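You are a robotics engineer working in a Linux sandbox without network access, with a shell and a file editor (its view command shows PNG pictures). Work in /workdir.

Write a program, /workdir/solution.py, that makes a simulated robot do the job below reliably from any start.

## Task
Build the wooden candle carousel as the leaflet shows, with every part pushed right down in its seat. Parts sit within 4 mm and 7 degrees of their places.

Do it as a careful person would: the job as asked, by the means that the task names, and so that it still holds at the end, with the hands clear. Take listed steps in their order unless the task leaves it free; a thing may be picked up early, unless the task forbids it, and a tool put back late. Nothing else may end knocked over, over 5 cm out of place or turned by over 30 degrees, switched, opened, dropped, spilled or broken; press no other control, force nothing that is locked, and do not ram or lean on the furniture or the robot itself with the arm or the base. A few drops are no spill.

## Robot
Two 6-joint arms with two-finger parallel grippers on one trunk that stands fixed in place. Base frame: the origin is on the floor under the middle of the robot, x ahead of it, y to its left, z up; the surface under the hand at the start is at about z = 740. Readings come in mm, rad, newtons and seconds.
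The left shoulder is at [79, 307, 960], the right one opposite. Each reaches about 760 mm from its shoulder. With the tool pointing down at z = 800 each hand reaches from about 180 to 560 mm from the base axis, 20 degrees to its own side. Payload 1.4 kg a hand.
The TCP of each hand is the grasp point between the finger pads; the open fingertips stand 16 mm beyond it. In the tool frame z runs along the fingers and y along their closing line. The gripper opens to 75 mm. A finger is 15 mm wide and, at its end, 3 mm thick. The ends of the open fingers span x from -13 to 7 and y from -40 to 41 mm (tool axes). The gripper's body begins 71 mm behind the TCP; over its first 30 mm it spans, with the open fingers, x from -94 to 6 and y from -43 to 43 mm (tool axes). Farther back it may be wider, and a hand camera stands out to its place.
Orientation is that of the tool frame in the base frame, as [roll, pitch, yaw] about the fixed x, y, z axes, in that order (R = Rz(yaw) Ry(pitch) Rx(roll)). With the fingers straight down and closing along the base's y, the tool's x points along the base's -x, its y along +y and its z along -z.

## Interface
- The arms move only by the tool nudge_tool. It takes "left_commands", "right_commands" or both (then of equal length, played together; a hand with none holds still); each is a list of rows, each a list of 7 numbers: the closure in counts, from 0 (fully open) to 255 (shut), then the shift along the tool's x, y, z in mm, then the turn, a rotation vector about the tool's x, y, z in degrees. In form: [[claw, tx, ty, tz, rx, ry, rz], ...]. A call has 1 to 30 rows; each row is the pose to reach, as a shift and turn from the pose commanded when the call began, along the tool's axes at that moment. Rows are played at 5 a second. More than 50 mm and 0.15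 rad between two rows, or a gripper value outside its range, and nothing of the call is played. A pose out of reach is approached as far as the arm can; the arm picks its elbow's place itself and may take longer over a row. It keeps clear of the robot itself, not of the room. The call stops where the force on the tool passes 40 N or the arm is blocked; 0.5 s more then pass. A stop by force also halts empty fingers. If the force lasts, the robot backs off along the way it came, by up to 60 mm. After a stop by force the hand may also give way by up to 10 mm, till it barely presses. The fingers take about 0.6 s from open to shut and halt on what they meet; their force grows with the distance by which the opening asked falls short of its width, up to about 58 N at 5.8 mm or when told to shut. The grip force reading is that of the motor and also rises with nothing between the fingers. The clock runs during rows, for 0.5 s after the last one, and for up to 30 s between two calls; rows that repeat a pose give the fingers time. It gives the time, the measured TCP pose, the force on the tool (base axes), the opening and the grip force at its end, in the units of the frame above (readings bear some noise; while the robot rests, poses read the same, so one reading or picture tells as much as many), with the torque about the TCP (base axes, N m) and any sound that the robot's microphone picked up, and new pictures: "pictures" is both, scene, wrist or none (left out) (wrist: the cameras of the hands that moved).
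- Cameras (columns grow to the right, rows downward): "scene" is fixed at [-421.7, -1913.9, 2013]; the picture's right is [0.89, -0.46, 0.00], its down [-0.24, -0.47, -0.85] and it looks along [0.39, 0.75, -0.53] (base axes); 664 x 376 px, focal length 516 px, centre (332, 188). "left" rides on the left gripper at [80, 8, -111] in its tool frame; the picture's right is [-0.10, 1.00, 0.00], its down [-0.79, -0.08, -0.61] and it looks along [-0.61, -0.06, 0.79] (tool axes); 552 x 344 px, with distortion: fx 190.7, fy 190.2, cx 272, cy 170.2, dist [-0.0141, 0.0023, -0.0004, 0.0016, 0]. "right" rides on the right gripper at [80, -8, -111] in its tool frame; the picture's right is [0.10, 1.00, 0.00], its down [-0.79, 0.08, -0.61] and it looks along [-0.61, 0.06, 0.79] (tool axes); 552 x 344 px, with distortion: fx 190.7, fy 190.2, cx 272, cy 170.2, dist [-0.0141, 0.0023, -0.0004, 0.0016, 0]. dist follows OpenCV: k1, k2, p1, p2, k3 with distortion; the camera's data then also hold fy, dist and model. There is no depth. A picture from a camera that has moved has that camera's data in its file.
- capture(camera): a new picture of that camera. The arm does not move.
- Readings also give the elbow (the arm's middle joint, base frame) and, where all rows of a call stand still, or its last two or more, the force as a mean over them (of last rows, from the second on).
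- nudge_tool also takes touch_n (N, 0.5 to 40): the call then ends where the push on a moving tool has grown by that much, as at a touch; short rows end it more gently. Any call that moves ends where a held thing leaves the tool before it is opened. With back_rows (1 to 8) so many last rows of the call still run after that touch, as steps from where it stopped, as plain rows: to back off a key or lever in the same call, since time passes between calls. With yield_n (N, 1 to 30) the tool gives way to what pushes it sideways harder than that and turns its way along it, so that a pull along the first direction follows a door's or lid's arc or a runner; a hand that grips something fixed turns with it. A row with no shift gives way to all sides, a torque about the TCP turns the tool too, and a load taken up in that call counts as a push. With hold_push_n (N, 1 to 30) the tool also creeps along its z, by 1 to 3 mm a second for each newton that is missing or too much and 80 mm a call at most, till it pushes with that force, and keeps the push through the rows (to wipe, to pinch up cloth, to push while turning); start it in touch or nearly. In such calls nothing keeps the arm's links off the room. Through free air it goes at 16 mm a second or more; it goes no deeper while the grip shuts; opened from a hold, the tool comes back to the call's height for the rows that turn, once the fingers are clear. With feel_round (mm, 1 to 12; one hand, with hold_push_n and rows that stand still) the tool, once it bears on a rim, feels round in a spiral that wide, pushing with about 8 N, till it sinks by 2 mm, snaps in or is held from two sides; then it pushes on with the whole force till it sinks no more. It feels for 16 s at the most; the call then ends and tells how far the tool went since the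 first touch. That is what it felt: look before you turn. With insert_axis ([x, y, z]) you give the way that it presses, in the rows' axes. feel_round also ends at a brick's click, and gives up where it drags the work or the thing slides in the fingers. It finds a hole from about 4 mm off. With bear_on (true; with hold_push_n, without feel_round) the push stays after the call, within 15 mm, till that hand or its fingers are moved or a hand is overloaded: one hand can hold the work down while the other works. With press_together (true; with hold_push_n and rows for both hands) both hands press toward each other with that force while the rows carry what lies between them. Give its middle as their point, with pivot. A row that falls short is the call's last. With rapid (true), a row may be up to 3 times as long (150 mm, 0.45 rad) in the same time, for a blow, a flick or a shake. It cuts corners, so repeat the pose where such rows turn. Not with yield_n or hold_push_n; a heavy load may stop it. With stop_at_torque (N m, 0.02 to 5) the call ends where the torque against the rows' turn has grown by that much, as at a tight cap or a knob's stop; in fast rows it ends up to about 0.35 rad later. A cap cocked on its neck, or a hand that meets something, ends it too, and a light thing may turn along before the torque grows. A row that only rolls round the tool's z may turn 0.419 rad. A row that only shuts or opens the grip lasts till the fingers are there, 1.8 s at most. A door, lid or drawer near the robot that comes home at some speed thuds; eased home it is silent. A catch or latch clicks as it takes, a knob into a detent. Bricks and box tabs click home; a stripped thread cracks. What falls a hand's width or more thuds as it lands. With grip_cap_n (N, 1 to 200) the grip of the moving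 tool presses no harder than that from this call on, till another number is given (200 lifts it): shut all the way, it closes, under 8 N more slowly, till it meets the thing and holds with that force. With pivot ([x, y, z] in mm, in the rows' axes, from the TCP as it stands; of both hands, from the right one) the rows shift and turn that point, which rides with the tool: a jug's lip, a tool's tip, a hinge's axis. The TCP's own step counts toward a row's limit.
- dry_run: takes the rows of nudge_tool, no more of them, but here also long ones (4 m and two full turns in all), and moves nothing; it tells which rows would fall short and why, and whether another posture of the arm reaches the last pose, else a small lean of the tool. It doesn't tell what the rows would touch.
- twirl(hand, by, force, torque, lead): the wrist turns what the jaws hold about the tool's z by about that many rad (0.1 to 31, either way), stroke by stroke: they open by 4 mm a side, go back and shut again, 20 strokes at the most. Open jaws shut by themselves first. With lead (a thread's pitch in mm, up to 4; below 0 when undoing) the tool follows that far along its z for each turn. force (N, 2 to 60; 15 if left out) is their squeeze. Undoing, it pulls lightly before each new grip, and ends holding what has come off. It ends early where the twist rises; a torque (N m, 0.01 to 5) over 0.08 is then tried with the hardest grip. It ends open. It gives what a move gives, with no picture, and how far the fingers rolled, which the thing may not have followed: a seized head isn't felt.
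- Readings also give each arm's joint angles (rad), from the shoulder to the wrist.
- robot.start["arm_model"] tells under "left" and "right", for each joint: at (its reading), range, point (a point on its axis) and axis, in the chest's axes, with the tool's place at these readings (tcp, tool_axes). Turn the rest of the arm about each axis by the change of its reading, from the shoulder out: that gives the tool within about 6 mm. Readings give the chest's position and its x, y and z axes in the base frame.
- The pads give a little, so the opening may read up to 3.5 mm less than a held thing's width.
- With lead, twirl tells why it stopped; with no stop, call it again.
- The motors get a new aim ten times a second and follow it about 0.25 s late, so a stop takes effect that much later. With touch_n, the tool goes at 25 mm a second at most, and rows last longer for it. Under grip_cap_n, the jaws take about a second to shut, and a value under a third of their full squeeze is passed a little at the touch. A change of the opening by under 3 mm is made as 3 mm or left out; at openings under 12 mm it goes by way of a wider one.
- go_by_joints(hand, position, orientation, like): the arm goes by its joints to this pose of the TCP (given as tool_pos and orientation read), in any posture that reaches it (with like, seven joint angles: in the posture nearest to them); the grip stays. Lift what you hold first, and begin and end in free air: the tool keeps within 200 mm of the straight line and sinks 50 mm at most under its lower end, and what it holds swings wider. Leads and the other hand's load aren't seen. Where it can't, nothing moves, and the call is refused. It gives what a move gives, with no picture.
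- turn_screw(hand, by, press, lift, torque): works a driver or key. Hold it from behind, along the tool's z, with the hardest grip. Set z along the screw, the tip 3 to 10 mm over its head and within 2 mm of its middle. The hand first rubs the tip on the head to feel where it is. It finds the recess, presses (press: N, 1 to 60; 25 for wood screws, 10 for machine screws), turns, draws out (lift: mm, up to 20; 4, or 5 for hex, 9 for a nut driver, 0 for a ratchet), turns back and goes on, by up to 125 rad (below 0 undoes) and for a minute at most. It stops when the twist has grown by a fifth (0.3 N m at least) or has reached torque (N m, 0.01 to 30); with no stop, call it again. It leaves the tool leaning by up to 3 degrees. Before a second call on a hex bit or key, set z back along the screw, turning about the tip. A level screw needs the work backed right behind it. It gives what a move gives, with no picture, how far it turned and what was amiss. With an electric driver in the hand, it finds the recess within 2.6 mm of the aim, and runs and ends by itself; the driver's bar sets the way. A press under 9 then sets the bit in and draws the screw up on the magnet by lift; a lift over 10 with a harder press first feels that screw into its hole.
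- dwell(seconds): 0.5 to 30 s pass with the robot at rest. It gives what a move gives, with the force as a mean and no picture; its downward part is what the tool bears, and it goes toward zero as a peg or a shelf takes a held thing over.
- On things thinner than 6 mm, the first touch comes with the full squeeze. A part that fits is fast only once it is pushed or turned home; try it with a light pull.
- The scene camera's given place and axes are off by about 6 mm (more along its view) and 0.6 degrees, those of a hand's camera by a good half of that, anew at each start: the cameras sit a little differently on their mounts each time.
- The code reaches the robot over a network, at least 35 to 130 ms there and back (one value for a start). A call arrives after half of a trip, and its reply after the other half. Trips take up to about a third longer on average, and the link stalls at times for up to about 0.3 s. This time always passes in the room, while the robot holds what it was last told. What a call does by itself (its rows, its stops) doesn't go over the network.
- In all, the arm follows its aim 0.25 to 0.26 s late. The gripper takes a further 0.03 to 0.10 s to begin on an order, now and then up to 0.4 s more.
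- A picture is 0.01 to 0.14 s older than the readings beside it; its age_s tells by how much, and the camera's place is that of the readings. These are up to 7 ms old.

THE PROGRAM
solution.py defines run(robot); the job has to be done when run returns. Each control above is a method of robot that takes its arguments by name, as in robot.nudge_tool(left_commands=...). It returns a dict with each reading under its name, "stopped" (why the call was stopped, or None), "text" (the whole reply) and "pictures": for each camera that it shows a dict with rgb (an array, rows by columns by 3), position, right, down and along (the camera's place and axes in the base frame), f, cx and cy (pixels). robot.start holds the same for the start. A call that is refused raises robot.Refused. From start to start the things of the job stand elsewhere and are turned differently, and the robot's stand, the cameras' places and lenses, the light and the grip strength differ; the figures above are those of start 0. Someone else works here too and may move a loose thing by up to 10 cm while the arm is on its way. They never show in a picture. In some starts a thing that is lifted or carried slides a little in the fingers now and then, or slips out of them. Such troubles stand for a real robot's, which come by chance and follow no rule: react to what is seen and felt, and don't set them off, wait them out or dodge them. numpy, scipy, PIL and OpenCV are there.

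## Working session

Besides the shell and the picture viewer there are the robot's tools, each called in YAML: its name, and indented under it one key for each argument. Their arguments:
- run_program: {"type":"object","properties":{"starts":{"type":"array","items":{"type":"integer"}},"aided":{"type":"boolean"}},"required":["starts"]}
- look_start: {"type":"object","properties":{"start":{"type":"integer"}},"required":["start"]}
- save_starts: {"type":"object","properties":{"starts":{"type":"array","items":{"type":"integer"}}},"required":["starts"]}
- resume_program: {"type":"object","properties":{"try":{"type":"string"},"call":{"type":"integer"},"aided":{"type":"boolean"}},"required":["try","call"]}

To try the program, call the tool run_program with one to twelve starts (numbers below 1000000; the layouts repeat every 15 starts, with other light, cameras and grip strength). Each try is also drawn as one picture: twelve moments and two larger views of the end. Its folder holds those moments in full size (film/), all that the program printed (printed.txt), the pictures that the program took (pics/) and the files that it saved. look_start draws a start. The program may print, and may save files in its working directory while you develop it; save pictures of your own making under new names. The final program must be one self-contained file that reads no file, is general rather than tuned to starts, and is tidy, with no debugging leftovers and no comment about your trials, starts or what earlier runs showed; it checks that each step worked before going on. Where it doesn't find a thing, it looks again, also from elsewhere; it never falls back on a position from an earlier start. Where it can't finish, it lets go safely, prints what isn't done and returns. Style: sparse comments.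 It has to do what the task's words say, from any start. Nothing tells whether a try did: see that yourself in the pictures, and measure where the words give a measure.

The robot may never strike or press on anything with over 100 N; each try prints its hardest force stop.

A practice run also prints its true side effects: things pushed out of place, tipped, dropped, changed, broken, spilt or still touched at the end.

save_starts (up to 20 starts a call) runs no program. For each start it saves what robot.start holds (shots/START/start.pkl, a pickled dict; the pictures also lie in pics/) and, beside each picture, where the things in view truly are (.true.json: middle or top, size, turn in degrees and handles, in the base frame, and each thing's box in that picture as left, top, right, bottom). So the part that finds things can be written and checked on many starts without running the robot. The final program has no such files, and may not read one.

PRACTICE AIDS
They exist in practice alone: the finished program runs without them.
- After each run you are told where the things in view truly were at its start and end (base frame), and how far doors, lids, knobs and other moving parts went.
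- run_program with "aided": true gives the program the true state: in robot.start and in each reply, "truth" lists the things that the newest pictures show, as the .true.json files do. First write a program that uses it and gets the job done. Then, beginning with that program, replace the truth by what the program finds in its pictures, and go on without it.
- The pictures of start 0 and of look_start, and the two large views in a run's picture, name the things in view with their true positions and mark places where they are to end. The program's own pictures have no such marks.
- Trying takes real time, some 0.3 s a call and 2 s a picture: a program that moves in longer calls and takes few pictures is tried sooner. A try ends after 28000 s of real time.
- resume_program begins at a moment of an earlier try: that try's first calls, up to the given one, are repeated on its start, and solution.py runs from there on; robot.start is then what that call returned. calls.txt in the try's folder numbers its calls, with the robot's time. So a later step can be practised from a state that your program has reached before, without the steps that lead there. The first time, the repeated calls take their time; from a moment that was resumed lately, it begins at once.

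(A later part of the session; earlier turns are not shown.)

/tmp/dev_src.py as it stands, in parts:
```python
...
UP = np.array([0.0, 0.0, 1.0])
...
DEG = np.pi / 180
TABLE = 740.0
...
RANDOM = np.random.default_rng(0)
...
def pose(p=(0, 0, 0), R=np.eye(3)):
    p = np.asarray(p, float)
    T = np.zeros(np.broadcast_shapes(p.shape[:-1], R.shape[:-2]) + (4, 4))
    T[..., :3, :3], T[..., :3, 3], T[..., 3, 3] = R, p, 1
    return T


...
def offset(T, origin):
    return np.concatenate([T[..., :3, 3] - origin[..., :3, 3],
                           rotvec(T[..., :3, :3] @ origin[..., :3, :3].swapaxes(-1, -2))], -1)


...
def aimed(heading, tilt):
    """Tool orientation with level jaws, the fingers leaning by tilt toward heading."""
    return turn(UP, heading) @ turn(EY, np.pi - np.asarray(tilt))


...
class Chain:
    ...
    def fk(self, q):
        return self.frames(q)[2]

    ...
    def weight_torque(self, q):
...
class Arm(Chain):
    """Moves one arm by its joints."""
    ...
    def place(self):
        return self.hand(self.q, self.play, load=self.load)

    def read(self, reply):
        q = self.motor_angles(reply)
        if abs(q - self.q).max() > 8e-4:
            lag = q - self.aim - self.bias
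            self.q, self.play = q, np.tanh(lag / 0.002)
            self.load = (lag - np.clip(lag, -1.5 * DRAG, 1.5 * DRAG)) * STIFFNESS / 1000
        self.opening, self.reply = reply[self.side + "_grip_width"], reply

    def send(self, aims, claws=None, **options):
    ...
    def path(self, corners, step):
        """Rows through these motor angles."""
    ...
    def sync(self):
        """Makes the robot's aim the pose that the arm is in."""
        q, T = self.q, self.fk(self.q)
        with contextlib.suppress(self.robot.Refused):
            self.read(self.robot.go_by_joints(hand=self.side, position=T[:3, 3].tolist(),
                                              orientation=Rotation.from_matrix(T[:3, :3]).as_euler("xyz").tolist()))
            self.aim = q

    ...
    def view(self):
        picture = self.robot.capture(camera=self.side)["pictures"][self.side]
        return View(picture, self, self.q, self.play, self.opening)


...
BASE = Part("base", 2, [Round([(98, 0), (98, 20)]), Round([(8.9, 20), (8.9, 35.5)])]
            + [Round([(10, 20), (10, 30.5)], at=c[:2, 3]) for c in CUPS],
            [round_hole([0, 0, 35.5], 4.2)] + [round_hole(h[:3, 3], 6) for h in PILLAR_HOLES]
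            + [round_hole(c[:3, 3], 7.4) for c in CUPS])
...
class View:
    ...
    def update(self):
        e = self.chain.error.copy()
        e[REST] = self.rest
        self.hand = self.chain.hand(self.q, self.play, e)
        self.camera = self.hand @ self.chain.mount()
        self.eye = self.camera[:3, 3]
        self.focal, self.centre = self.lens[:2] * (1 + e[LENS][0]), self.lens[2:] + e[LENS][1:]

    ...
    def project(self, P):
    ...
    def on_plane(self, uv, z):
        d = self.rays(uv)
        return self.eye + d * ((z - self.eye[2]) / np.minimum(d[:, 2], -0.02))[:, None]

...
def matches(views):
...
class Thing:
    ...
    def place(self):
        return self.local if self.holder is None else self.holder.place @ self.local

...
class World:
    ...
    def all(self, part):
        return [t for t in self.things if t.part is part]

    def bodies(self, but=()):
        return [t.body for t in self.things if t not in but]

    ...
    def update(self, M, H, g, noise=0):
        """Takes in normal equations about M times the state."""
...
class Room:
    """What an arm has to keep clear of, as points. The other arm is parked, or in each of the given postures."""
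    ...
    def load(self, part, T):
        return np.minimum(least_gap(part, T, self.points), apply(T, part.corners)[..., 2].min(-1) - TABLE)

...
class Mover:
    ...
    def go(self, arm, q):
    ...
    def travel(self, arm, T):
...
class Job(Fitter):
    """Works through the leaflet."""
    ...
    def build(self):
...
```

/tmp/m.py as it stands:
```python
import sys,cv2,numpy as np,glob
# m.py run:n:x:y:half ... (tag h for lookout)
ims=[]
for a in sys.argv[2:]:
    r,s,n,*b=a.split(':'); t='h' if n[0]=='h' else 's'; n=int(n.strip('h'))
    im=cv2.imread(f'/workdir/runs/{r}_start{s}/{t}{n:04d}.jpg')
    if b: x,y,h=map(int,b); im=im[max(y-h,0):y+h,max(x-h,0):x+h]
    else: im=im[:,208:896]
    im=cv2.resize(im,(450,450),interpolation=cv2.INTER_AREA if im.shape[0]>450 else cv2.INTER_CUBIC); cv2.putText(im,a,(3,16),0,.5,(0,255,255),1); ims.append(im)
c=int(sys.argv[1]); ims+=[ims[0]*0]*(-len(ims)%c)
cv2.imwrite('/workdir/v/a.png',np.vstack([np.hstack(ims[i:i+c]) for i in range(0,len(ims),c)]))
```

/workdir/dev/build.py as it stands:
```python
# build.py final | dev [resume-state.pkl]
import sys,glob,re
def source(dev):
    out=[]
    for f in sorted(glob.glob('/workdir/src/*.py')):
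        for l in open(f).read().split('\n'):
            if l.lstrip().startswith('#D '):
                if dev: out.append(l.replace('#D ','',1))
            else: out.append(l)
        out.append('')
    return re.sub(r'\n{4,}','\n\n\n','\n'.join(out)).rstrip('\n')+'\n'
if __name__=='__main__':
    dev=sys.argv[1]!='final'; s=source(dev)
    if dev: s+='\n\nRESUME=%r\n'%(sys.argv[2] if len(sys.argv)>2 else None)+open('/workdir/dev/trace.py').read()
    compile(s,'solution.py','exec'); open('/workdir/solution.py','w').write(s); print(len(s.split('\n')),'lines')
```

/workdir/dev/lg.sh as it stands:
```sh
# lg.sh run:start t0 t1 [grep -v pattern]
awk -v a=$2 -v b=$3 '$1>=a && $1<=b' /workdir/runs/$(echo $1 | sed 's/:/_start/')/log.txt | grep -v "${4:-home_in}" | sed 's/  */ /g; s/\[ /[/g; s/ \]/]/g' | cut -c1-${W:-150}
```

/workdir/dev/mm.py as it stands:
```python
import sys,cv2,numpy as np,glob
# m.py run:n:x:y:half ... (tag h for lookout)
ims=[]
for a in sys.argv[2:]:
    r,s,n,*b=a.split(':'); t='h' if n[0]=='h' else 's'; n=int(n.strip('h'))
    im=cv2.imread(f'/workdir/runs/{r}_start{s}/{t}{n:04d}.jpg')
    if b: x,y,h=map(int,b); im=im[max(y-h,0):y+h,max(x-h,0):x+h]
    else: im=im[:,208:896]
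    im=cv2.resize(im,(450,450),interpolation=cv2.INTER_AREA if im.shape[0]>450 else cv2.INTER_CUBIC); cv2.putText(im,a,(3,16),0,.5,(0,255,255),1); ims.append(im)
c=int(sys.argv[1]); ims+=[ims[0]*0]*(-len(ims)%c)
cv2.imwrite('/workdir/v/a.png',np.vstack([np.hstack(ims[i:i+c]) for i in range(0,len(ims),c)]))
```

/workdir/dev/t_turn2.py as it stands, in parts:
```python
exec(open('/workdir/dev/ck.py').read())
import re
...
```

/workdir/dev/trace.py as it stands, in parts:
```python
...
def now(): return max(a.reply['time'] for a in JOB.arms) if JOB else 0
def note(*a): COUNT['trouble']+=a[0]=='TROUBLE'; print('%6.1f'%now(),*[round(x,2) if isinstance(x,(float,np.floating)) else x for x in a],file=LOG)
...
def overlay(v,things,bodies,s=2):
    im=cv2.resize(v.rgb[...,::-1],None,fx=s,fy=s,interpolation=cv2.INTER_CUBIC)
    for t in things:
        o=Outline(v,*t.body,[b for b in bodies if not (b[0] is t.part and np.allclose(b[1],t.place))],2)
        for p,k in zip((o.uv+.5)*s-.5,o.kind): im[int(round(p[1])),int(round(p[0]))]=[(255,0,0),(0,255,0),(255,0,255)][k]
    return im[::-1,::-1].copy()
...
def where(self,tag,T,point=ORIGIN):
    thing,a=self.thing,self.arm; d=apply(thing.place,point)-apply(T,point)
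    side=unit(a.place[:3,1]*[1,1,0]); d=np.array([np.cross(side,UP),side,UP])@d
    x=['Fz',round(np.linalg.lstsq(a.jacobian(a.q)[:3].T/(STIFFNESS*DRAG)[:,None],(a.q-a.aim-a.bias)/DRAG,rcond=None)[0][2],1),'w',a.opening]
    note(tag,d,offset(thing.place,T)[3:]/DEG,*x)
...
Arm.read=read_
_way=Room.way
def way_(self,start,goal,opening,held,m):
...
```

```bash
cd /workdir; for f in runs/03[234]_start*/log.txt; do awk -v f=${f:5:11} '/grasp tree/{g=$6" "$8$9$10$11} /  width/&&g{w=$3} /in hand/&&g{h=$0; sub(/.*in hand/,"",h)} /TROUBLE|released|set down|thud/&&g{print f,g,w,h,$2,$3,$4,$5,$6; if($0!~/set down/ || 1)g=""; w="";h=""}' $f; done | tr -s ' ' | cut -c1-150 | grep -v "suit\|looked" | awk '{print}' | sort -k2,2 | head -70;  F='home_in\|## ck\|homed\|sunk\| seen \|touch\|slid\|lookout'; W=130 sh dev/lg.sh 034:6 615 890 "$F" | head -60
```

```text
033_start1/ w15 [-2.4.46.]tilt 18.0 [ 0.9 -0.2 -0.8 -0.7 2.3 1.2] 18.0 released [-5.8 5.4 0.3] [
033_start1/ w15 [-3.5.51.]tilt 17.0 [ 0.6 -0.6 1. -0.5 -0.9 0.4] 17.0 released [ 0. 19.6 -4.2]
033_start1/ w15 [0.4.52.] TROUBLE Trouble('a thing had to
033_start5/ w15 [-4.-1.47.]tilt 17.6 [-0.1 0.3 1.3 -0.3 -0.6 0.8] 17.6 released [-0.3 -1.5 -0.2] [3.1
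033_start5/ w15 [-7.-2.50.]tilt 18.2 [-0.8 -0.4 -0.8 1.7 0.6 -0.3] 18.2 released [0.2 0.6 0.4] [
033_start7/ w15 [-1.4.47.]tilt 17.6 TROUBLE Stopped('stopped in row 5
033_start7/ w15 [-2.-4.47.]tilt 17.2 [0.1 0.2 0.5 1. 0.8 0.2] 17.2 released [ 3.1 -5. -5.1]
034_start0/ w15 [-2.7.50.]tilt 17.6 [-0.2 0.3 -0.8 -0.2 -0.9 -0.3] 17.6 REPLY ['heard: thud'] 
034_start1/ w15 [-2.-4.47.]tilt 16.6 [ 0.7 0.8 1.7 -0.5 -0.9 -0.8] 16.6 released [-0.3 0.7 0.4] [-0.7
034_start3/ w15 [-4.1.47.]tilt 16.5 [ 2.3 -0.5 1.5 -0.9 -1.1 -0.3] 16.5 released [-0.2 0.9 0.4] [
034_start4/ w15 [-4.-1.47.]tilt 17.1 [ 0.6 -0. 0.2 1.2 -1.1 -0.4] 17.1 released [-0.9 -0.6 0.3] [-0.4
034_start5/ w15 [-4.1.47.]tilt 18.8 [-1.6 0.3 -2.5 1.1 0.8 -0.4] 18.8 released [ 0.3 -0.2 0.3]
034_start5/ w15 [0.-1.49.] 18.6 [ 0.2 0.7 0.4 1.5 0.8 -0.1] 18.6 released [ 0.5 -0.3 0.5]
034_start6/ w15 [-5.5.50.]tilt 17.2 TROUBLE Stopped('stopped in row 5
034_start6/ w15 [3.3.47.] 0.0 TROUBLE Trouble('the fingers missed') 
034_start6/ w15 [3.3.47.] 0.0 TROUBLE Trouble('the fingers missed') 
034_start6/ w15 [5.5.50.] 0.0 TROUBLE Trouble('the fingers missed') 
034_start7/ w15 [-2.-4.47.]tilt 17.6 [-0.7 -3.6 -0.2 1.8 2.9 4.1] 17.6 released [-0.3 -0.5 0.3] [-0.7
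034_start8/ w15 [-4.1.47.]tilt 18.4 [-1.2 0.6 -1.7 -0.7 1.1 0.2] 18.4 released [ 0. -0.2 0.2]
034_start8/ w15 [-7.0.50.]tilt 17.2 [-0.9 0.2 0.8 -0. 1. 0.3] 17.2 released [0.2 0.2 0.4] [
033_start1/ w21 [-2.-4.32.]tilt 22.3 [ 0.5 0.3 1.8 -0. -0.8 -1.1] 22.3 released [ 0.8 -26.3 -2.5]
033_start1/ w21 [-2.-8.33.]tilt TROUBLE Trouble('a thing had to
033_start1/ w21 [-2.4.32.]tilt 22.3 [ 0.7 -0.8 0.9 1. -0.5 0.3] 22.3 released [-1.3 -0.3 1.1] [
033_start5/ w21 [-4.1.33.]tilt 22.9 [ 2.2 -0.6 0.4 -0.8 -1.1 -0.4] 22.9 released [ 2. -2.1 0.3]
033_start7/ w21 [-2.-3.33.]tilt 23.2 [ 0.3 0.5 -0.1 1.6 0.8 -0.8] 23.2 released [ -5.8 -17.1 -2.5]
033_start7/ w21 [-2.-7.34.]tilt 22.4 [ 0.2 1.8 -0.1 0.9 -0.9 0.6] 22.4 TROUBLE Stopped('the arm fell short')
033_start7/ w21 [-2.3.33.]tilt 24.0 [-0.5 -0. 0.6 0.3 -1.8 -0.9] 24.0 released [0.1 0. 0.5] [0.3
034_start0/ w21 [-2.4.32.]tilt 23.2 [-0.6 0.7 -0.4 1.3 -1.3 -0.6] 23.2 released [0.4 0.4 0.1] [-0.4
034_start1/ w21 [-2.-4.32.]tilt 23.0 [-0.1 -1.2 0.3 0.9 0.5 -0.5] 23.0 released [-0.5 -0.6 0.2] [-0.2
034_start1/ w21 [-2.4.32.]tilt 22.6 [ 0.7 -0.1 0.1 -0.1 0.6 1.1] 22.6 released [ 0.1 -0.1 0.2]
034_start3/ w21 [-2.-4.32.]tilt 22.3 [ 0.2 0.9 0.4 -0.9 -2.7 0.4] 22.3 released [-0.4 0.1 0.4] [-0.3
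034_start3/ w21 [-4.-6.35.]tilt 22.1 [ 0.5 0.8 0.8 0.3 -1. 0. ] 22.1 released [-0.1 -0.3 0.2] [0.9
034_start4/ w21 [-3.-3.32.]tilt 22.4 [ 0. -0.7 1.2 1.6 0.5 -1.4] 22.4 released [0.2 0.1 0.3] [-0.2
034_start4/ w21 [-3.3.32.]tilt 23.0 [ 0.5 0.4 -0.4 -2.6 2.4 1.4] 23.0 released [ 0.1 -0. 0.3]
034_start5/ w21 [-4.2.32.]tilt 23.4 [ 0.8 0.3 -0.7 -4.9 -0.8 1.9] 23.4 released [ 0.5 0.5 -0.1]
034_start6/ w21 [-4.-1.32.]tilt 22.9 [-0.3 -0.2 -0.2 -0.3 1.7 -0.1] 22.9 released [0.4 0.1 0.4] [-0.3
034_start6/ w21 [-4.2.32.]tilt 22.3 [ 1.5 -0.5 0.9 -0.7 -0.8 1.3] 22.3 released [ 0.2 -0. 0.3]
034_start6/ w21 [9.-0.28.] 22.5 [-2. -0.2 -1.1 -0. 1. 0.7] 22.5 set down tree [376.8 161.2
034_start7/ w21 [-2.4.32.]tilt 22.8 [ 0.1 0.2 0.5 -1. 0.8 0.2] 22.8 released [-0.8 -0.2 0.3] [0.8
034_start7/ w21 [-4.-2.32.]tilt 23.2 [-0.3 0.1 0.4 1.1 -1.1 -0.3] 23.2 released [0.1 0.2 0.7] [-0.6
034_start8/ w21 [-4.-1.32.]tilt 23.0 [-0.4 -0.3 0.2 2.2 -0.7 -0.8] 23.0 released [-0.3 -0.1 0.2] [1.4
034_start6/ w22 [11.-3.27.]tilt 22.1 [ 1.6 -0.5 0.1 9.6 -1.3 0.2] 22.1 set down tree [372.4 208.5
 615.5 at grasp [-0.4 0. -0.5 -0.8 -1.2 -0.5]
 618.0 width 17.2 of 15.4
 620.3 REPLY ['stopped in row 5 (left hand): the held thing left the tool; the commanded pose is now the measured one']
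 620.3 TROUBLE Stopped('stopped in row 5 (left hand): the held thing left the tool; the commanded pose is now the measured one')
 621.9 look for tree [626.9 420.6 750.]
 624.9 found 1 0.8 [596.5 460.7 750.1]
 624.9 see#63 v114 tree 0.80
 624.9 direct none
 624.9 spun none
 624.9 fetch none
 638.9 see#64 v115,116 tree 0.79
 638.9 direct none
 638.9 spun none
 638.9 fetch none
 638.9 grasp candle left c1.6 w14 at [1. 1. 55.] tilt 7->8 from [553. 402. 743.] to [414. 370. 740.]
 672.9 see#65 v117 rack 0.81 tree 0.82 pill 0.53 cand 0.69
 674.5 see#66 v118 rack 0.85 tree 0.81 pill 0.55 cand 0.73
 688.9 at grasp [-0.2 1.3 2.3 0.4 -0.3 -0.1]
 691.2 width 12.8 of 13.7
 692.8 see#67 v119 
 692.8 in hand [0.7 0.4 2.2 0.2 -0.4 -0.3] 12.8
 692.8 set down candle [414.4 370.1 740.] -4.0
 699.1 see#68 v120 rack 0.81 cand 0.70
 707.7 see#69 v121 rack 0.74 cand 0.64
 707.7 direct none
 707.7 spun none
 707.7 fetch left c16.4 w22 at [11. -3. 27.] tilt 17->18 from [619. 439. 758.] to [372. 209. 765.]
 707.7 grasp tree left c16.4 w22 at [11. -3. 27.] tilt 17->18 from [619. 439. 758.] to [372. 209. 765.]
 722.1 see#70 v122 rack 0.84 tree 0.80 pill 0.48 cand 0.66
 724.1 see#71 v123 rack 0.74 tree 0.75 pill 0.65 cand 0.71
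 739.8 at grasp [0.3 0.3 -0.6 -0.2 0.6 -0.4]
 742.2 width 22.1 of 21.6
 743.9 see#72 v124 tree* 0.78
 743.9 in hand [1.6 -0.5 0.1 9.6 -1.3 0.2] 22.1
 743.9 set down tree [372.4 208.5 765.1] -3.9
 754.2 see#73 v125 rack 0.65 hub 0.81 tree* 0.77 cand 0.71
 762.5 see#74 v126 rack 0.67 base 0.56 pill 0.56 hub 0.81 tree 0.19 cand 0.75
 762.5 look for tree [380.7 180. 771.]
 762.5 found 0 0.89 [386.4 180.8 749.7]
 762.5 see#75 v126 tree 0.88
 762.5 TROUBLE Trouble('a thing had to be looked for')
 765.4 direct none
 765.4 spun none
 765.4 fetch left c11.2 w21 at [9. -0. 28.] tilt 1->2 from [379. 211. 754.] to [377. 161. 757.]
 765.4 grasp tree left c11.2 w21 at [9. -0. 28.] tilt 1->2 from [379. 211. 754.] to [377. 161. 757.]
 774.1 see#76 v127 rack 0.78 base 0.66 hub 0.77 tree 0.87 cand 0.75
 776.1 see#77 v128 rack 0.68 base 0.56 hub 0.84 tree 0.87 cand 0.77
 779.2 at grasp [-1. 0.3 0.1 0.1 0.1 -0.]
 781.7 width 22.5 of 21.2
 783.3 see#78 v129 tree* 0.81
 783.3 in hand [-2. -0.2 -1.1 -0. 1. 0.7] 22.5
 783.3 set down tree [376.8 161.2 756.8] -3.9
 785.5 see#79 v130 rack 0.78 base 0.62 pill 0.56 tree* 0.83 spin 0.83 cand 0.70
 794.3 see#80 v131 rack 0.74 base 0.60 tree 0.33 spin 0.81 cand 0.78 tree 0.77
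 794.3 direct left c2.3 w15 at [5. 5. 50.] tilt 51->51 from [365. 146. 735.] to [522. 50. 786.]
 794.3 grasp tree left c2.3 w15 at [5. 5. 50.] tilt 51->51 from [365. 146. 735.] to [522. 50. 786.]
 806.1 see#81 v132 rack 0.83 base 0.64 pill 0.52 tree 0.23 spin 0.81 cand 0.63
 808.2 see#82 v133 rack 0.78 base 0.65 pill 0.42 tree 0.20 spin 0.73 cand 0.58
 813.7 at grasp [0.4 0.6 -1.2 0.4 -0.1 -0.1]
 816.5 width 0.0 of 15.4
```

```bash
cd /workdir; python3 dev/mm.py 4 034:0:33:552:350:160 034:0:34:552:350:160 034:0:35:552:350:160 034:0:36:552:350:160 034:6:79 034:6:80 034:6:82:552:380:200 034:6:74; python3 - <<'E'
import pickle
for n in range(75,84):
    D,side,_,tr=pickle.load(open('/workdir/runs/034_start0/v%04d.pkl'%n,'rb'))
    print(n,D['time'],side,[(a['opening'],a['claw']) for a in D['arms']],[ (t.get('name'),t.get('middle') or t.get('top')) for t in (tr or []) if 'tree' in str(t.get('name'))])
E
```

```text
75 371.5 left [(32.9, np.float64(141.55069769569164)), (39.2, np.float64(121.38000000000002))] [('green tree', None), ('green tree', None), ('green tree', None)]
76 384.9 left [(17.6, np.float64(255.0)), (39.2, np.float64(121.38000000000002))] [('green tree', None), ('green tree', None), ('green tree', None)]
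77 391.9 left [(17.3, np.float64(195.16)), (39.2, np.float64(121.38000000000002))] [('green tree', None)]
78 401.6 right [(17.3, np.float64(195.16)), (39.2, np.float64(121.38000000000002))] [('green tree', None)]
79 401.6 left [(17.3, np.float64(195.16)), (39.2, np.float64(121.38000000000002))] [('green tree', None)]
80 404.4 left [(17.3, np.float64(195.16)), (39.2, np.float64(121.38000000000002))] [('green tree', None)]
81 418.3 left [(17.3, np.float64(195.16)), (39.2, np.float64(121.38000000000002))] [('green tree', None), ('green tree', None)]
82 424.8 right [(17.3, np.float64(195.16)), (39.2, np.float64(121.38000000000002))] [('green tree', None), ('green tree', None), ('green tree', None)]
83 424.8 left [(17.3, np.float64(195.16)), (39.2, np.float64(121.38000000000002))] [('green tree', None), ('green tree', None), ('green tree', None)]
```

View /workdir/v/a.png

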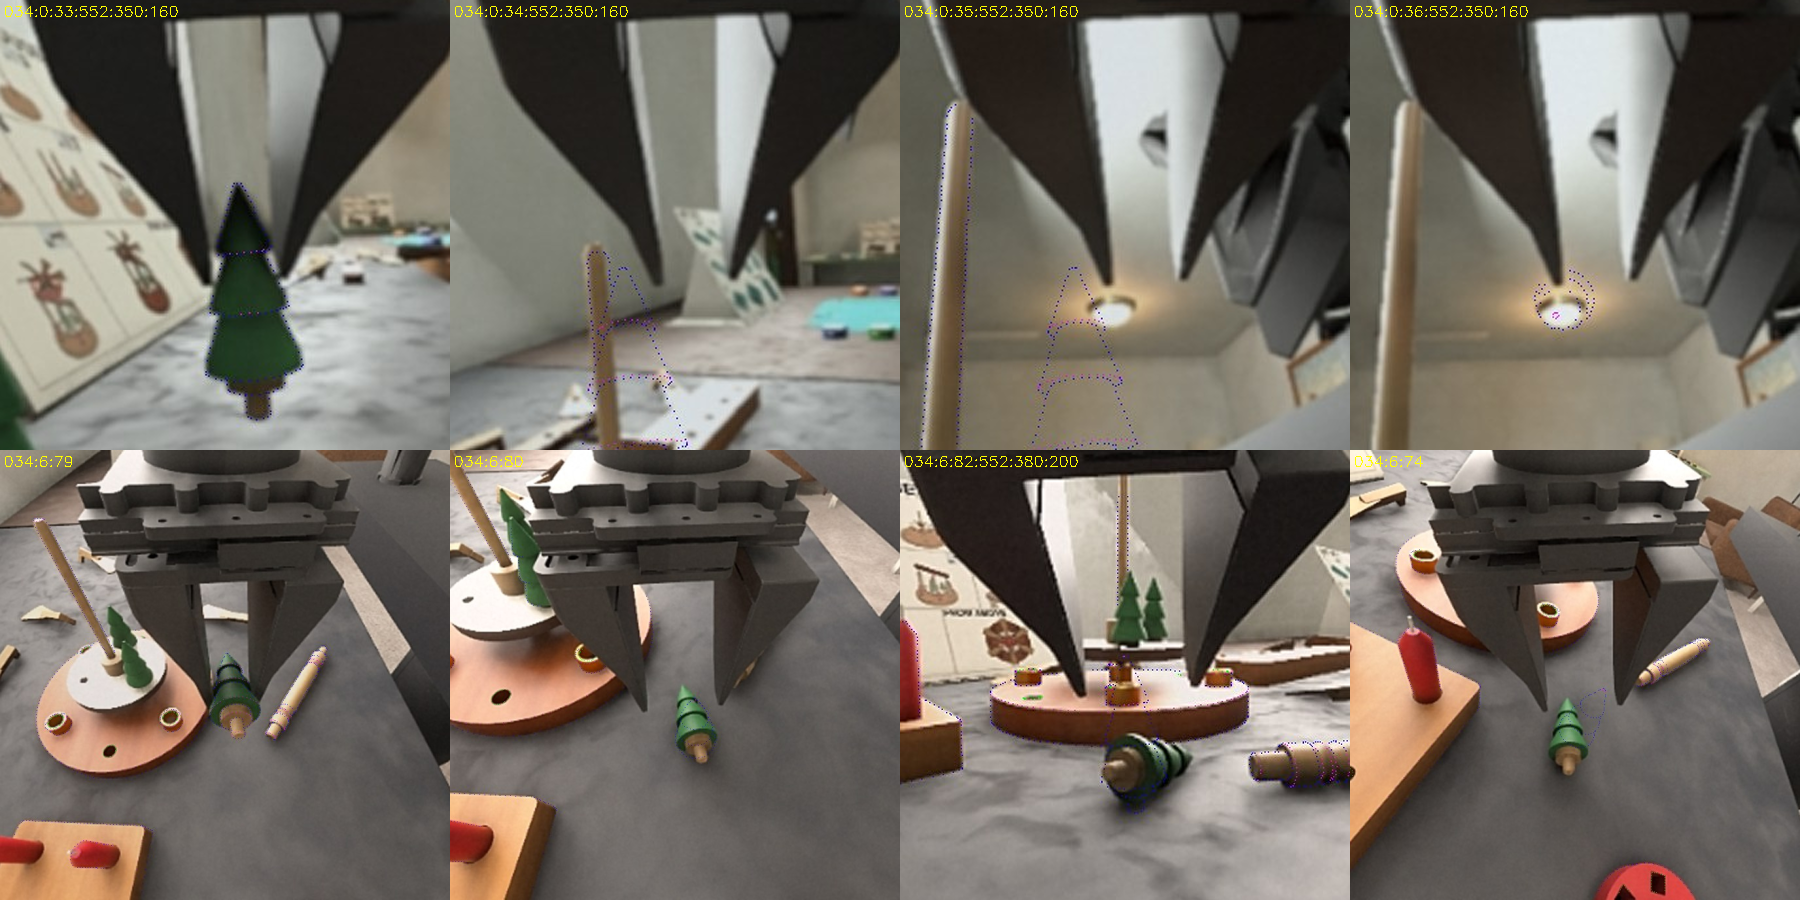

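```bash
cd /workdir; python3 - <<'E'
s=open('dev/build.py').read()
s=s.replace("sys.argv[2] if len(sys.argv)>2 else None)+open('/workdir/dev/trace.py').read()","sys.argv[2] if len(sys.argv)>2 and sys.argv[2]!='-' else None)+open('/workdir/dev/trace.py').read()+''.join(open(f).read() for f in sys.argv[3:])")
open('dev/build.py','w').write(s)
t=open('dev/trace.py').read()
t=t.replace("_way=Room.way","""SENDS=open('sends.txt' if 'LOGNAME' not in globals() else '/dev/null','w',buffering=1)
_send=Arm.send
def send_(self,aims,claws=None,**o):
    q0,a0=self.q,self.aim
    try: _send(self,aims,claws,**o)
    finally: print(self.sign,round(now(),1),len(aims),sys._getframe(1).f_code.co_name,*np.r_[q0,a0,aims[-1],self.q,self.bias].round(5),*self.reply.get(self.side+'_force',[0]*3),file=SENDS)
Arm.send=send_
_way=Room.way""")
open('dev/trace.py','w').write(t)
E
cat > dev/x_post.py <<'E'

def build_(self):
    a=self.arms[0]
    def at(q):
        q=np.array(q)*DEG; self.go(a,q); a.send([a.aim]*3); v=a.view(); note('posture',v.number,a.q/DEG,(a.q-a.aim)/DEG,a.reply['left_force'],a.reply['left_torque'],a.place[:3,3])
    for q in [(29,54,45,70,89,-2),(29,54,40,75,89,-2),(29,54,36,79,89,-2),(29,54,31,84,89,-2),(29,54,31,76,89,-2),(29,54,31,66,89,-2),(29,54,24,74,89,-2),
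              (29,62,24,74,89,-2),(29,62,31,74,89,-2),(29,45,40,84,89,-2),(29,40,45,84,89,-2),(29,30,55,86,89,-2),(29,45,31,84,89,-2),(45,54,31,84,89,-2),(10,54,31,84,89,-2)]:
        try: at(q)
        except (Trouble,Stopped) as e: note('no',q,e); a.sync()
    for p,tilt in (((330,330,940),10),((520,250,940),40),((640,420,940),55),((330,100,960),50)):
        h=np.arctan2(p[1]-300,p[0]-60)
        try: self.travel(a,pose(p)@aimed(h,tilt*DEG))
        except (Trouble,Stopped) as e: note('no',p,e); continue
        q0=a.q; a.bias=np.zeros(6); note('steps at',a.q/DEG,a.weight_torque(a.q))
        for k in range(45):
            d=RANDOM.uniform(0.3,1,6)*[0.9,2.0,1.6,1.8,1.3,1.3]*DEG*np.where(RANDOM.uniform(-1,1,6)*2*DEG>a.q-q0,1,-1)*(RANDOM.uniform(size=6)<0.6)
            a.send([a.q+d]*2)
    self.finish=lambda:None
Job.build=build_
E
python3 dev/build.py dev /workdir/runs/034_start6/ck001.pkl dev/x_post.py
```

```text
3041 lines
```

resume_program:
  try: "034_start6"
  call: 80
  aided: true

```text
start 6: the program ran to its end; ended at 384 s after 229 calls; force stops 0; side effects: none; picture: runs/035_start6/film.png
truly, at the start (base frame, mm): carousel base middle [525.0, 50.0, 758.0], turned -90.0 degrees; spindle middle [517.0, 315.0, 839.0], turned -93.0 degrees; white turntable middle [636.0, 277.0, 753.0], turned -106.0 degrees; green tree middle [600.0, 442.0, 771.0], turned 91.0 degrees; green tree middle [408.0, 190.0, 771.0], turned 172.0 degrees; green tree middle [353.0, -19.0, 771.0], turned 96.0 degrees; turned pillar middle [522.0, 367.0, 825.0], turned -93.0 degrees; turned pillar middle [517.0, 263.0, 825.0], turned -93.0 degrees; crossbar middle [296.0, -258.0, 747.0], turned 119.0 degrees; red hub middle [296.0, 282.0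, 759.0], turned -117.0 degrees; vane middle [665.0, 25.0, 747.0], turned 75.0 degrees; vane middle [367.0, -84.0, 747.0], turned -31.0 degrees; vane middle [647.0, -102.0, 747.0], turned -27.0 degrees; vane middle [618.0, -270.0, 747.0], turned 151.0 degrees; vane middle [494.0, -400.0, 769.0], turned 36.0 degrees; vane middle [604.0, -391.0, 751.0], turned -126.0 degrees
truly, at the end (base frame, mm): carousel base middle [480.0, 52.0, 758.0], turned -90.0 degrees; spindle middle [517.0, 315.0, 839.0], turned -93.0 degrees; white turntable middle [636.0, 277.0, 753.0], turned -106.0 degrees; green tree middle [600.0, 442.0, 771.0], turned 91.0 degrees; green tree middle [408.0, 190.0, 771.0], turned 172.0 degrees; turned pillar middle [522.0, 367.0, 825.0], turned -93.0 degrees; turned pillar middle [517.0, 263.0, 825.0], turned -93.0 degrees; crossbar middle [296.0, -258.0, 747.0], turned 119.0 degrees; red hub middle [296.0, 282.0, 759.0], turned -117.0 degrees; vane middle [665.0, 25.0, 747.0], turned 75.0 degrees; vane middle [367.0, -84.0, 747.0], turned -31.0 degrees; vane middle [647.0, -102.0, 747.0], turned -27.0 degrees; vane middle [618.0, -270.0, 747.0], turned 151.0 degrees; vane middle [494.0, -400.0, 769.0], turned 36.0 degrees; vane middle [604.0, -391.0, 751.0], turned -126.0 degrees; red candle middle [524.0, 418.0, 778.0], turned -93.0 degrees
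```

```bash
cd /workdir; grep "posture\| no \|steps" runs/035_start6/log.txt | tr -s ' ' | cut -c1-170; python3 - <<'E'
import pickle
D,side,_,tr=pickle.load(open('/workdir/runs/035_start6/v0004.pkl','rb')); print(tr[:3])
E
cat > /tmp/a.py <<'E'
exec(open('/workdir/dev/ck.py').read())
ims=[]
for n in range(1,16):
    try: j=load('/workdir/runs/035_start6/v%04d.pkl'%n)
    except FileNotFoundError: break
    im=overlay(j.v,j.world.things,j.world.bodies(),2); im=cv2.resize(im[250:688,250:850],None,fx=.6,fy=.6,interpolation=cv2.INTER_AREA)
    P=j.v.project(j.world.all(BASE)[0].place[:3,3]+UP*35.5); cv2.circle(im,(int((1104-2*P[0]-250)*.6),int((688-2*P[1]-250)*.6)),5,(255,0,0),2)
    cv2.putText(im,str(n)+str((j.a.q/DEG).round()[:4]),(3,16),0,.55,(255,0,0),2); ims.append(im)
ims+=[ims[0]*0]*(-len(ims)%5)
cv2.imwrite('/workdir/v/a.png',np.vstack([np.hstack(ims[i:i+5]) for i in range(0,len(ims),5)]))
E
OMP_NUM_THREADS=1 python3 /tmp/a.py
```

```text
Traceback (most recent call last):
  File "/tmp/a.py", line 9, in <module>
    ims+=[ims[0]*0]*(-len(ims)%5)
          ~~~^^^
IndexError: list index out of range
```

View /workdir/v/a.png

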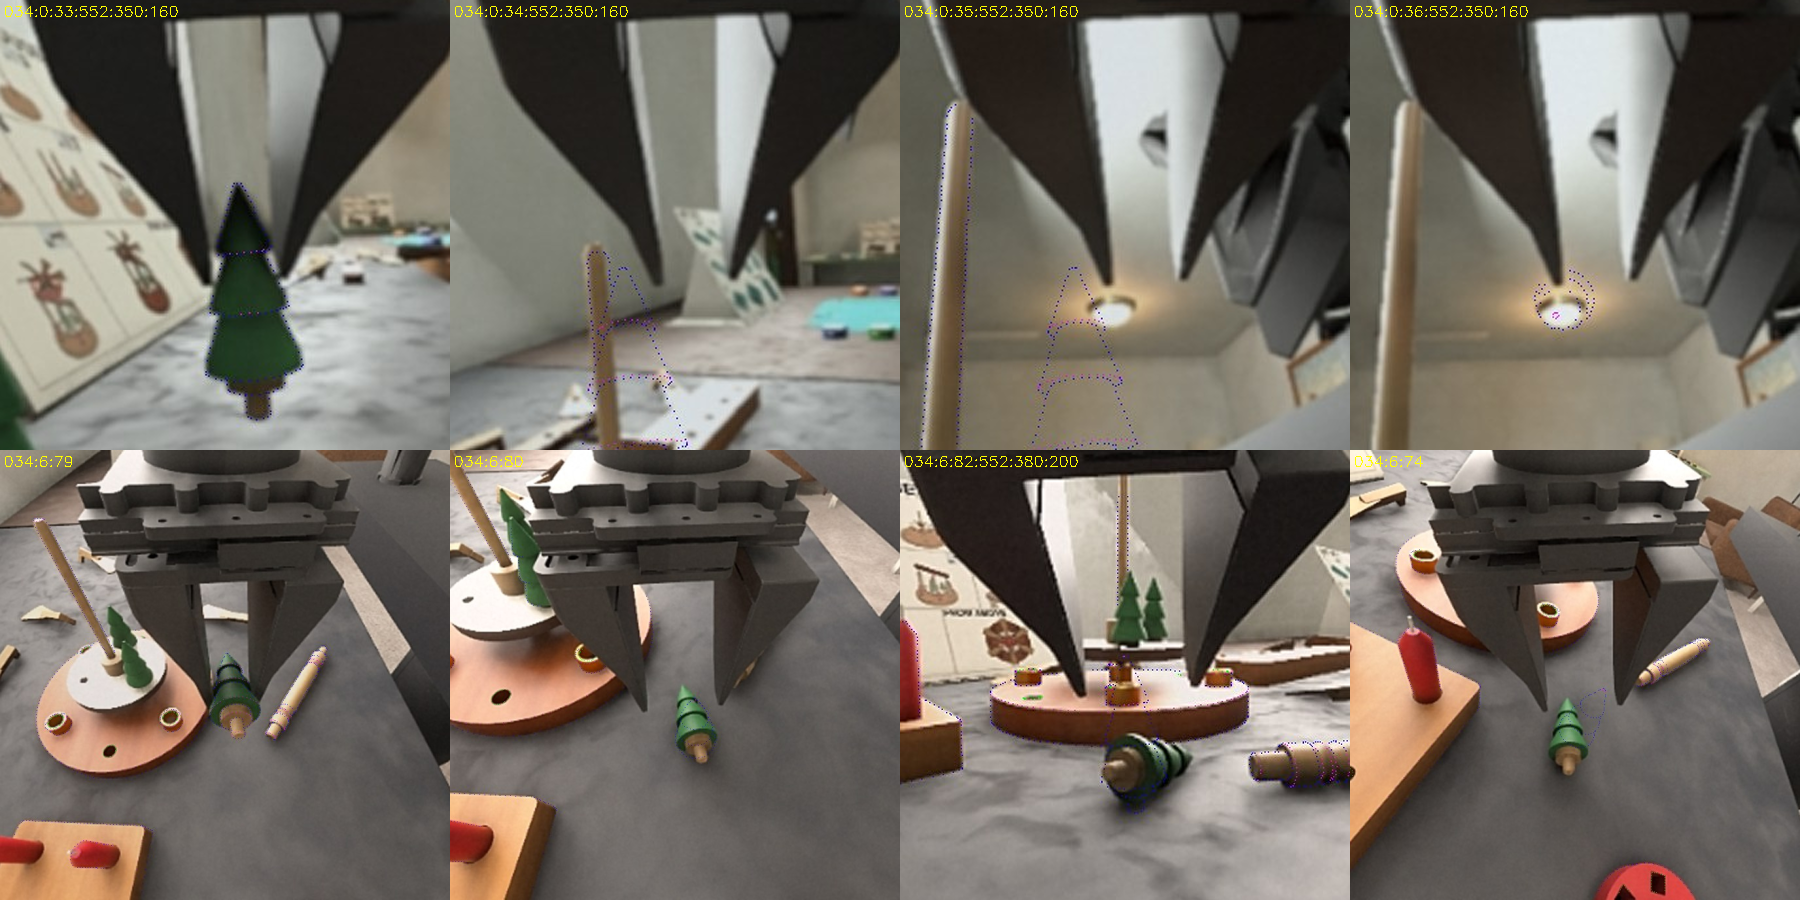

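```bash
cd /workdir; ls runs/035_start6 | head -40; cat runs/035_start6/log.txt | tr -s ' ' | cut -c1-170 | head -30; cat runs/035_start6/printed.txt
```

```text
calls.txt
film
film.png
log.txt
pics
printed.txt
sends.txt
solution.py
start.pkl
v0001.pkl
v0002.pkl
v0003.pkl
v0004.pkl
v0005.pkl
v0006.pkl
v0007.pkl
v0008.pkl
v0009.pkl
v0010.pkl
v0011.pkl
v0012.pkl
v0013.pkl
v0014.pkl
v0015.pkl
 148.0 posture 1 [28.9 54.5 43.7 71. 89. -2.4] [ 0.1 -0.2 -0.6 0.1 0.5 0.2] [2.8, -2.2, 2.2] [0.04, 0.03, 0.04] [496.5 33.9 894.9]
 150.5 posture 2 [29. 53.7 40.1 75.1 89. -1.9] [-0.2 0.9 0.6 -0.6 0.1 -0.2] [3.3, -1.4, 0.0] [0.02, 0.0, 0.0] [492.7 35.1 916.3]
 152.9 posture 3 [28.9 55.2 35.5 79.1 89. -2.3] [-0.1 0.6 0. -0.6 0.1 0.1] [6.9, -4.6, 2.5] [0.03, 0.04, 0.09] [491.6 37.1 924.5]
 155.3 posture 4 [29. 54. 31.5 83.6 88.9 -2.1] [-0.3 1.1 0.9 -1.1 0. -0.4] [5.4, -2.7, 1.2] [0.01, -0.03, -0.04] [485.5 39.8 950.9]
 157.9 posture 5 [29. 53.2 31.3 75.2 88.8 -1.8] [-0.1 -0.5 0.8 -0.4 -0.5 -0.1] [-3.3, 1.9, -1.0] [-0.03, 0.0, 0.02] [515.1 20.5 966.6]
 160.4 posture 6 [28.9 55. 29.7 66.2 88.8 -2.1] [-0.1 0.4 -0.8 0.4 -0.4 0.3] [-1.9, 1.3, -0.5] [-0.05, 0.0, -0.04] [550.1 0.8 973. ]
 163.0 posture 7 [28.8 53.4 23.3 74.9 88.7 -2.2] [-0.2 0.5 -0.2 0.2 -0.6 -0.5] [4.5, -2.5, 1.2] [-0.01, 0.04, -0.03] [ 532.5 11.8 1010. ]
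 165.8 posture 8 [29.1 65.5 21.2 76.2 89. -2.2] [-0.2 2.9 -3.4 2.7 -0.3 -0.5] [5.9, -4.0, 0.7] [0.07, 0.1, -0.02] [532. 11.4 905.6]
 168.2 posture 9 [28.9 58.5 35.1 71.5 89.1 -2.3] [ 0.1 -2.3 3.6 -2. 0.2 -0.6] [-11.6, 6.3, -3.0] [-0.02, -0.14, -0.04] [517.2 21. 902.7]
 171.2 posture 10 [28.8 44.7 42.4 83.3 88.8 -2.3] [-0.2 0.8 2. -1.5 0.3 -0.6] [-2.2, 1.6, -3.4] [-0.01, -0.1, -0.03] [459.2 56.6 976.1]
 173.8 posture 11 [29.2 39. 46.8 83.8 89. -2.2] [-0.1 0. 1.5 -1.2 -0.3 -0.5] [-1.0, 1.8, -3.0] [-0.05, -0.08, -0.06] [ 442.3 62.9 1000.2]
 176.6 posture 12 [28.9 29.7 55.9 86.2 89. -2.1] [ 0.1 0.6 0.8 -0.7 0.1 -0.4] [-0.9, 0.0, -1.7] [-0.03, -0.07, -0.02] [ 404.2 87. 1023.8]
 179.6 posture 13 [29.1 45.7 31.4 84. 88.7 -1.8] [-0.2 -0.1 1.4 0.2 -0.2 -0.1] [6.0, -2.7, 4.2] [0.03, 0.09, -0.01] [ 479.4 40.1 1021.5]
 182.7 posture 14 [45. 55.3 29. 85. 89.1 -2.6] [-0.3 0.6 -1. 0.8 -0.1 -0.1] [1.6, -1.5, 0.6] [0.01, -0.02, 0.01] [398.6 -70.1 950.2]
 186.9 posture 15 [ 9.9 52.4 33.8 82.1 88.8 -1.3] [ 0.1 -0.5 2.9 -1.6 0.3 0.4] [0.0, -0.3, -0.9] [0.03, -0.02, 0.02] [545.8 193.7 956. ]
 189.9 steps at [ -8.2 2.8 110.8 63.2 90. 0.1] [0. 5.8 5.4 0.1 0. 0. ]
 238.4 steps at [ 3.8 19.5 97.7 31. 89.4 -0.6] [ 0. 8.9 6.1 0.9 0. -0. ]
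 287.1 steps at [-13.6 38.3 78.8 15.7 90.5 0.4] [ 0. 11.7 6.4 1.3 -0. 0. ]
 337.8 steps at [ 33. -17.2 134.4 19.6 87.5 -1.9] [ 0. 3.8 6.3 1.2 0. -0. ]
 383.8 END cpu 2
```

```bash
cd /workdir; cp runs/034_start6/ck001.pkl runs/035_start6/; OMP_NUM_THREADS=1 python3 /tmp/a.py; python3 - <<'E'
import pickle
D,side,_,tr=pickle.load(open('/workdir/runs/035_start6/v0004.pkl','rb')); print(tr[:2])
E
```

```text
[{'name': 'carousel base', 'centre': [480.0, 52.0, 758.0], 'size': [196.0, 196.0, 36.0], 'yaw': -90.0, 'tilt': 0, 'foot_top_z': [740.0, 776.0]}, {'name': 'spindle', 'centre': [517.0, 315.0, 839.0], 'size': [18.0, 18.0, 189.0], 'yaw': -93.0, 'tilt': 1, 'foot_top_z': [744.0, 933.0]}]
```

View /workdir/v/a.png

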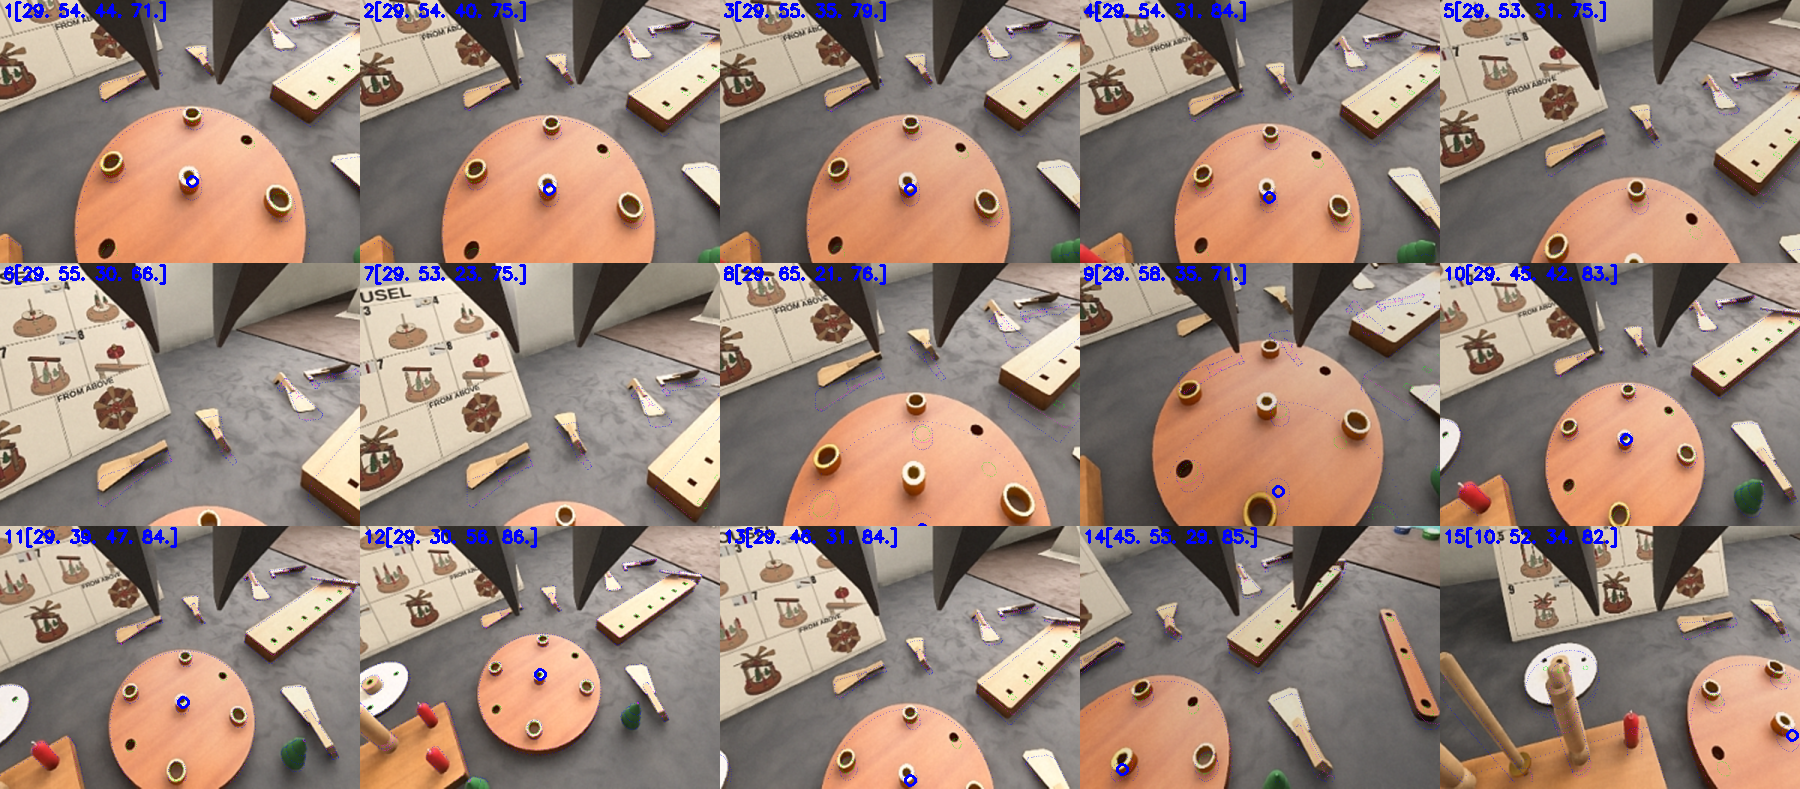

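```bash
cd /workdir; cat > /tmp/a.py <<'E'
exec(open('/workdir/dev/ck.py').read())
import glob,json
from scipy.optimize import least_squares
run='/workdir/runs/035_start6'
js=sorted(glob.glob(run+'/pics/*.json')); js=[f for f in js if 'true' not in f and '000_' not in f][-15:]
ref=load(run+'/v0012.pkl').v; ref2=load(run+'/v0001.pkl').v
for n in range(1,16):
    j=load(run+'/v%04d.pkl'%n); a=j.a; c=json.load(open(js[n-1])); v=j.v
    T=pose(c['position'],Rotation.from_matrix(np.array([c['right'],c['down'],c['along']]).T).as_matrix())
    out=''
    pr=[m for m in matches([v,ref,ref2]) if m[0]==0 and m[1]==1]
    if pr and n!=12:
        rows=pr[0][2]; rows=rows[rows[:,4]>0]; P=ref.on_plane(rows[:,2:4],TABLE); k=(P[:,0]<680); rows,P=rows[k],P[k]
        def f(d):
            v.q=a.q+d; v.update(); return (v.project(P)-rows[:,:2]).ravel()
        best=min((least_squares(f,np.r_[0,0,e,0,0,0],loss='cauchy',f_scale=s) for e in (0,.1,-.1) for s in (10,)),key=lambda r:r.cost)
        r=least_squares(f,best.x,loss='cauchy',f_scale=1); out=(len(P),(abs(r.fun)<1.5).mean().round(2),r.x/DEG)
    print(n,os.path.basename(js[n-1]),(a.q/DEG)[1:4],'lag',((a.q-a.aim)/DEG)[1:4],offset(a.fk(a.q)@a.mount0,T)*[1,1,1,57,57,57],c['age_s'],*out)
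E
OMP_NUM_THREADS=1 python3 /tmp/a.py
```

```text
1 102_left.json [54.5 43.7 71. ] lag [-0.2 -0.6  0.1] [ 0.4  0.7  0.2 -0.  -0.1 -0. ] 0.099 59 0.89 [ 0.1 -1.8  3.6 -1.8  0.  -0.2]
2 106_left.json [53.7 40.1 75.1] lag [ 0.9  0.6 -0.6] [ 0.2  0.5  0.2  0.  -0.1 -0. ] 0.094 77 0.9 [-0.  -1.9  3.7 -1.6  0.  -0.3]
3 109_left.json [55.2 35.5 79.1] lag [ 0.6  0.  -0.6] [ 0.3  0.7  0.5 -0.1 -0.2 -0.1] 0.088 85 0.91 [ 0.1 -3.   6.2 -3.   0.1 -0.2]
4 112_left.json [54.  31.5 83.6] lag [ 1.1  0.9 -1.1] [ 0.   0.6  0.2  0.  -0.1 -0.1] 0.093 96 0.91 [-0.1 -4.7  9.7 -4.8  0.  -0.2]
5 115_left.json [53.2 31.3 75.2] lag [-0.5  0.8 -0.4] [-0.   0.4  0.1  0.  -0.1  0. ] 0.087 66 0.82 [-0.  -6.6 13.3 -6.7  0.  -0.2]
6 119_left.json [55.  29.7 66.2] lag [ 0.4 -0.8  0.4] [ 0.2  0.5  0.3  0.  -0.1 -0. ] 0.082 31 0.82 [ 0.3 -9.  18.3 -9.6  0.2  0.1]
7 122_left.json [53.4 23.3 74.9] lag [ 0.5 -0.2  0.2] [ 0.2  0.9  0.3  0.  -0.1 -0. ] 0.1 33 0.88 [  0.  -12.1  24.5 -12.4  -0.1  -0.1]
8 125_left.json [65.5 21.2 76.2] lag [ 2.9 -3.4  2.7] [ 0.5  0.3  1.5 -0.2 -0.5 -0.1] 0.085 50 0.88 [ -0.1 -16.2  33.4 -16.9  -0.   -0.4]
9 129_left.json [58.5 35.1 71.5] lag [-2.3  3.6 -2. ] [-1.   1.1 -1.1  0.2  0.3 -0.1] 0.08 32 0.77 [ 0.2 -8.1 22.5 -8.3  0.4 -0.2]
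10 132_left.json [44.7 42.4 83.3] lag [ 0.8  2.  -1.5] [-0.2  1.  -0.7  0.2  0.2 -0. ] 0.098 136 0.95 [-0.  -1.4  3.  -1.6 -0.1 -0.2]
11 135_left.json [39.  46.8 83.8] lag [ 0.   1.5 -1.2] [ 0.2  0.8  0.3 -0.  -0.1 -0. ] 0.093 165 0.95 [-0.  -0.3  1.  -0.6 -0.  -0.1]
12 138_left.json [29.7 55.9 86.2] lag [ 0.6  0.8 -0.7] [ 0.3  0.5  0.1 -0.  -0.1 -0.1] 0.088
13 142_left.json [45.7 31.4 84. ] lag [-0.1  1.4  0.2] [-0.   0.7  0.2 -0.  -0.1 -0. ] 0.074 105 0.91 [ 0.3 -3.6  7.7 -3.9  0.1 -0.1]
14 145_left.json [55.3 29.  85. ] lag [ 0.6 -1.   0.8] [-0.   0.4  0.3  0.  -0.1 -0. ] 0.103 131 0.89 [ 0.2 -4.4  9.1 -4.6  0.3  0.1]
15 148_left.json [52.4 33.8 82.1] lag [-0.5  2.9 -1.6] [ 0.1  0.8  0.1  0.  -0.1 -0.1] 0.077 23 0.7 [  0.6  25.4 -52.1  26.8   0.6   0.4]
```

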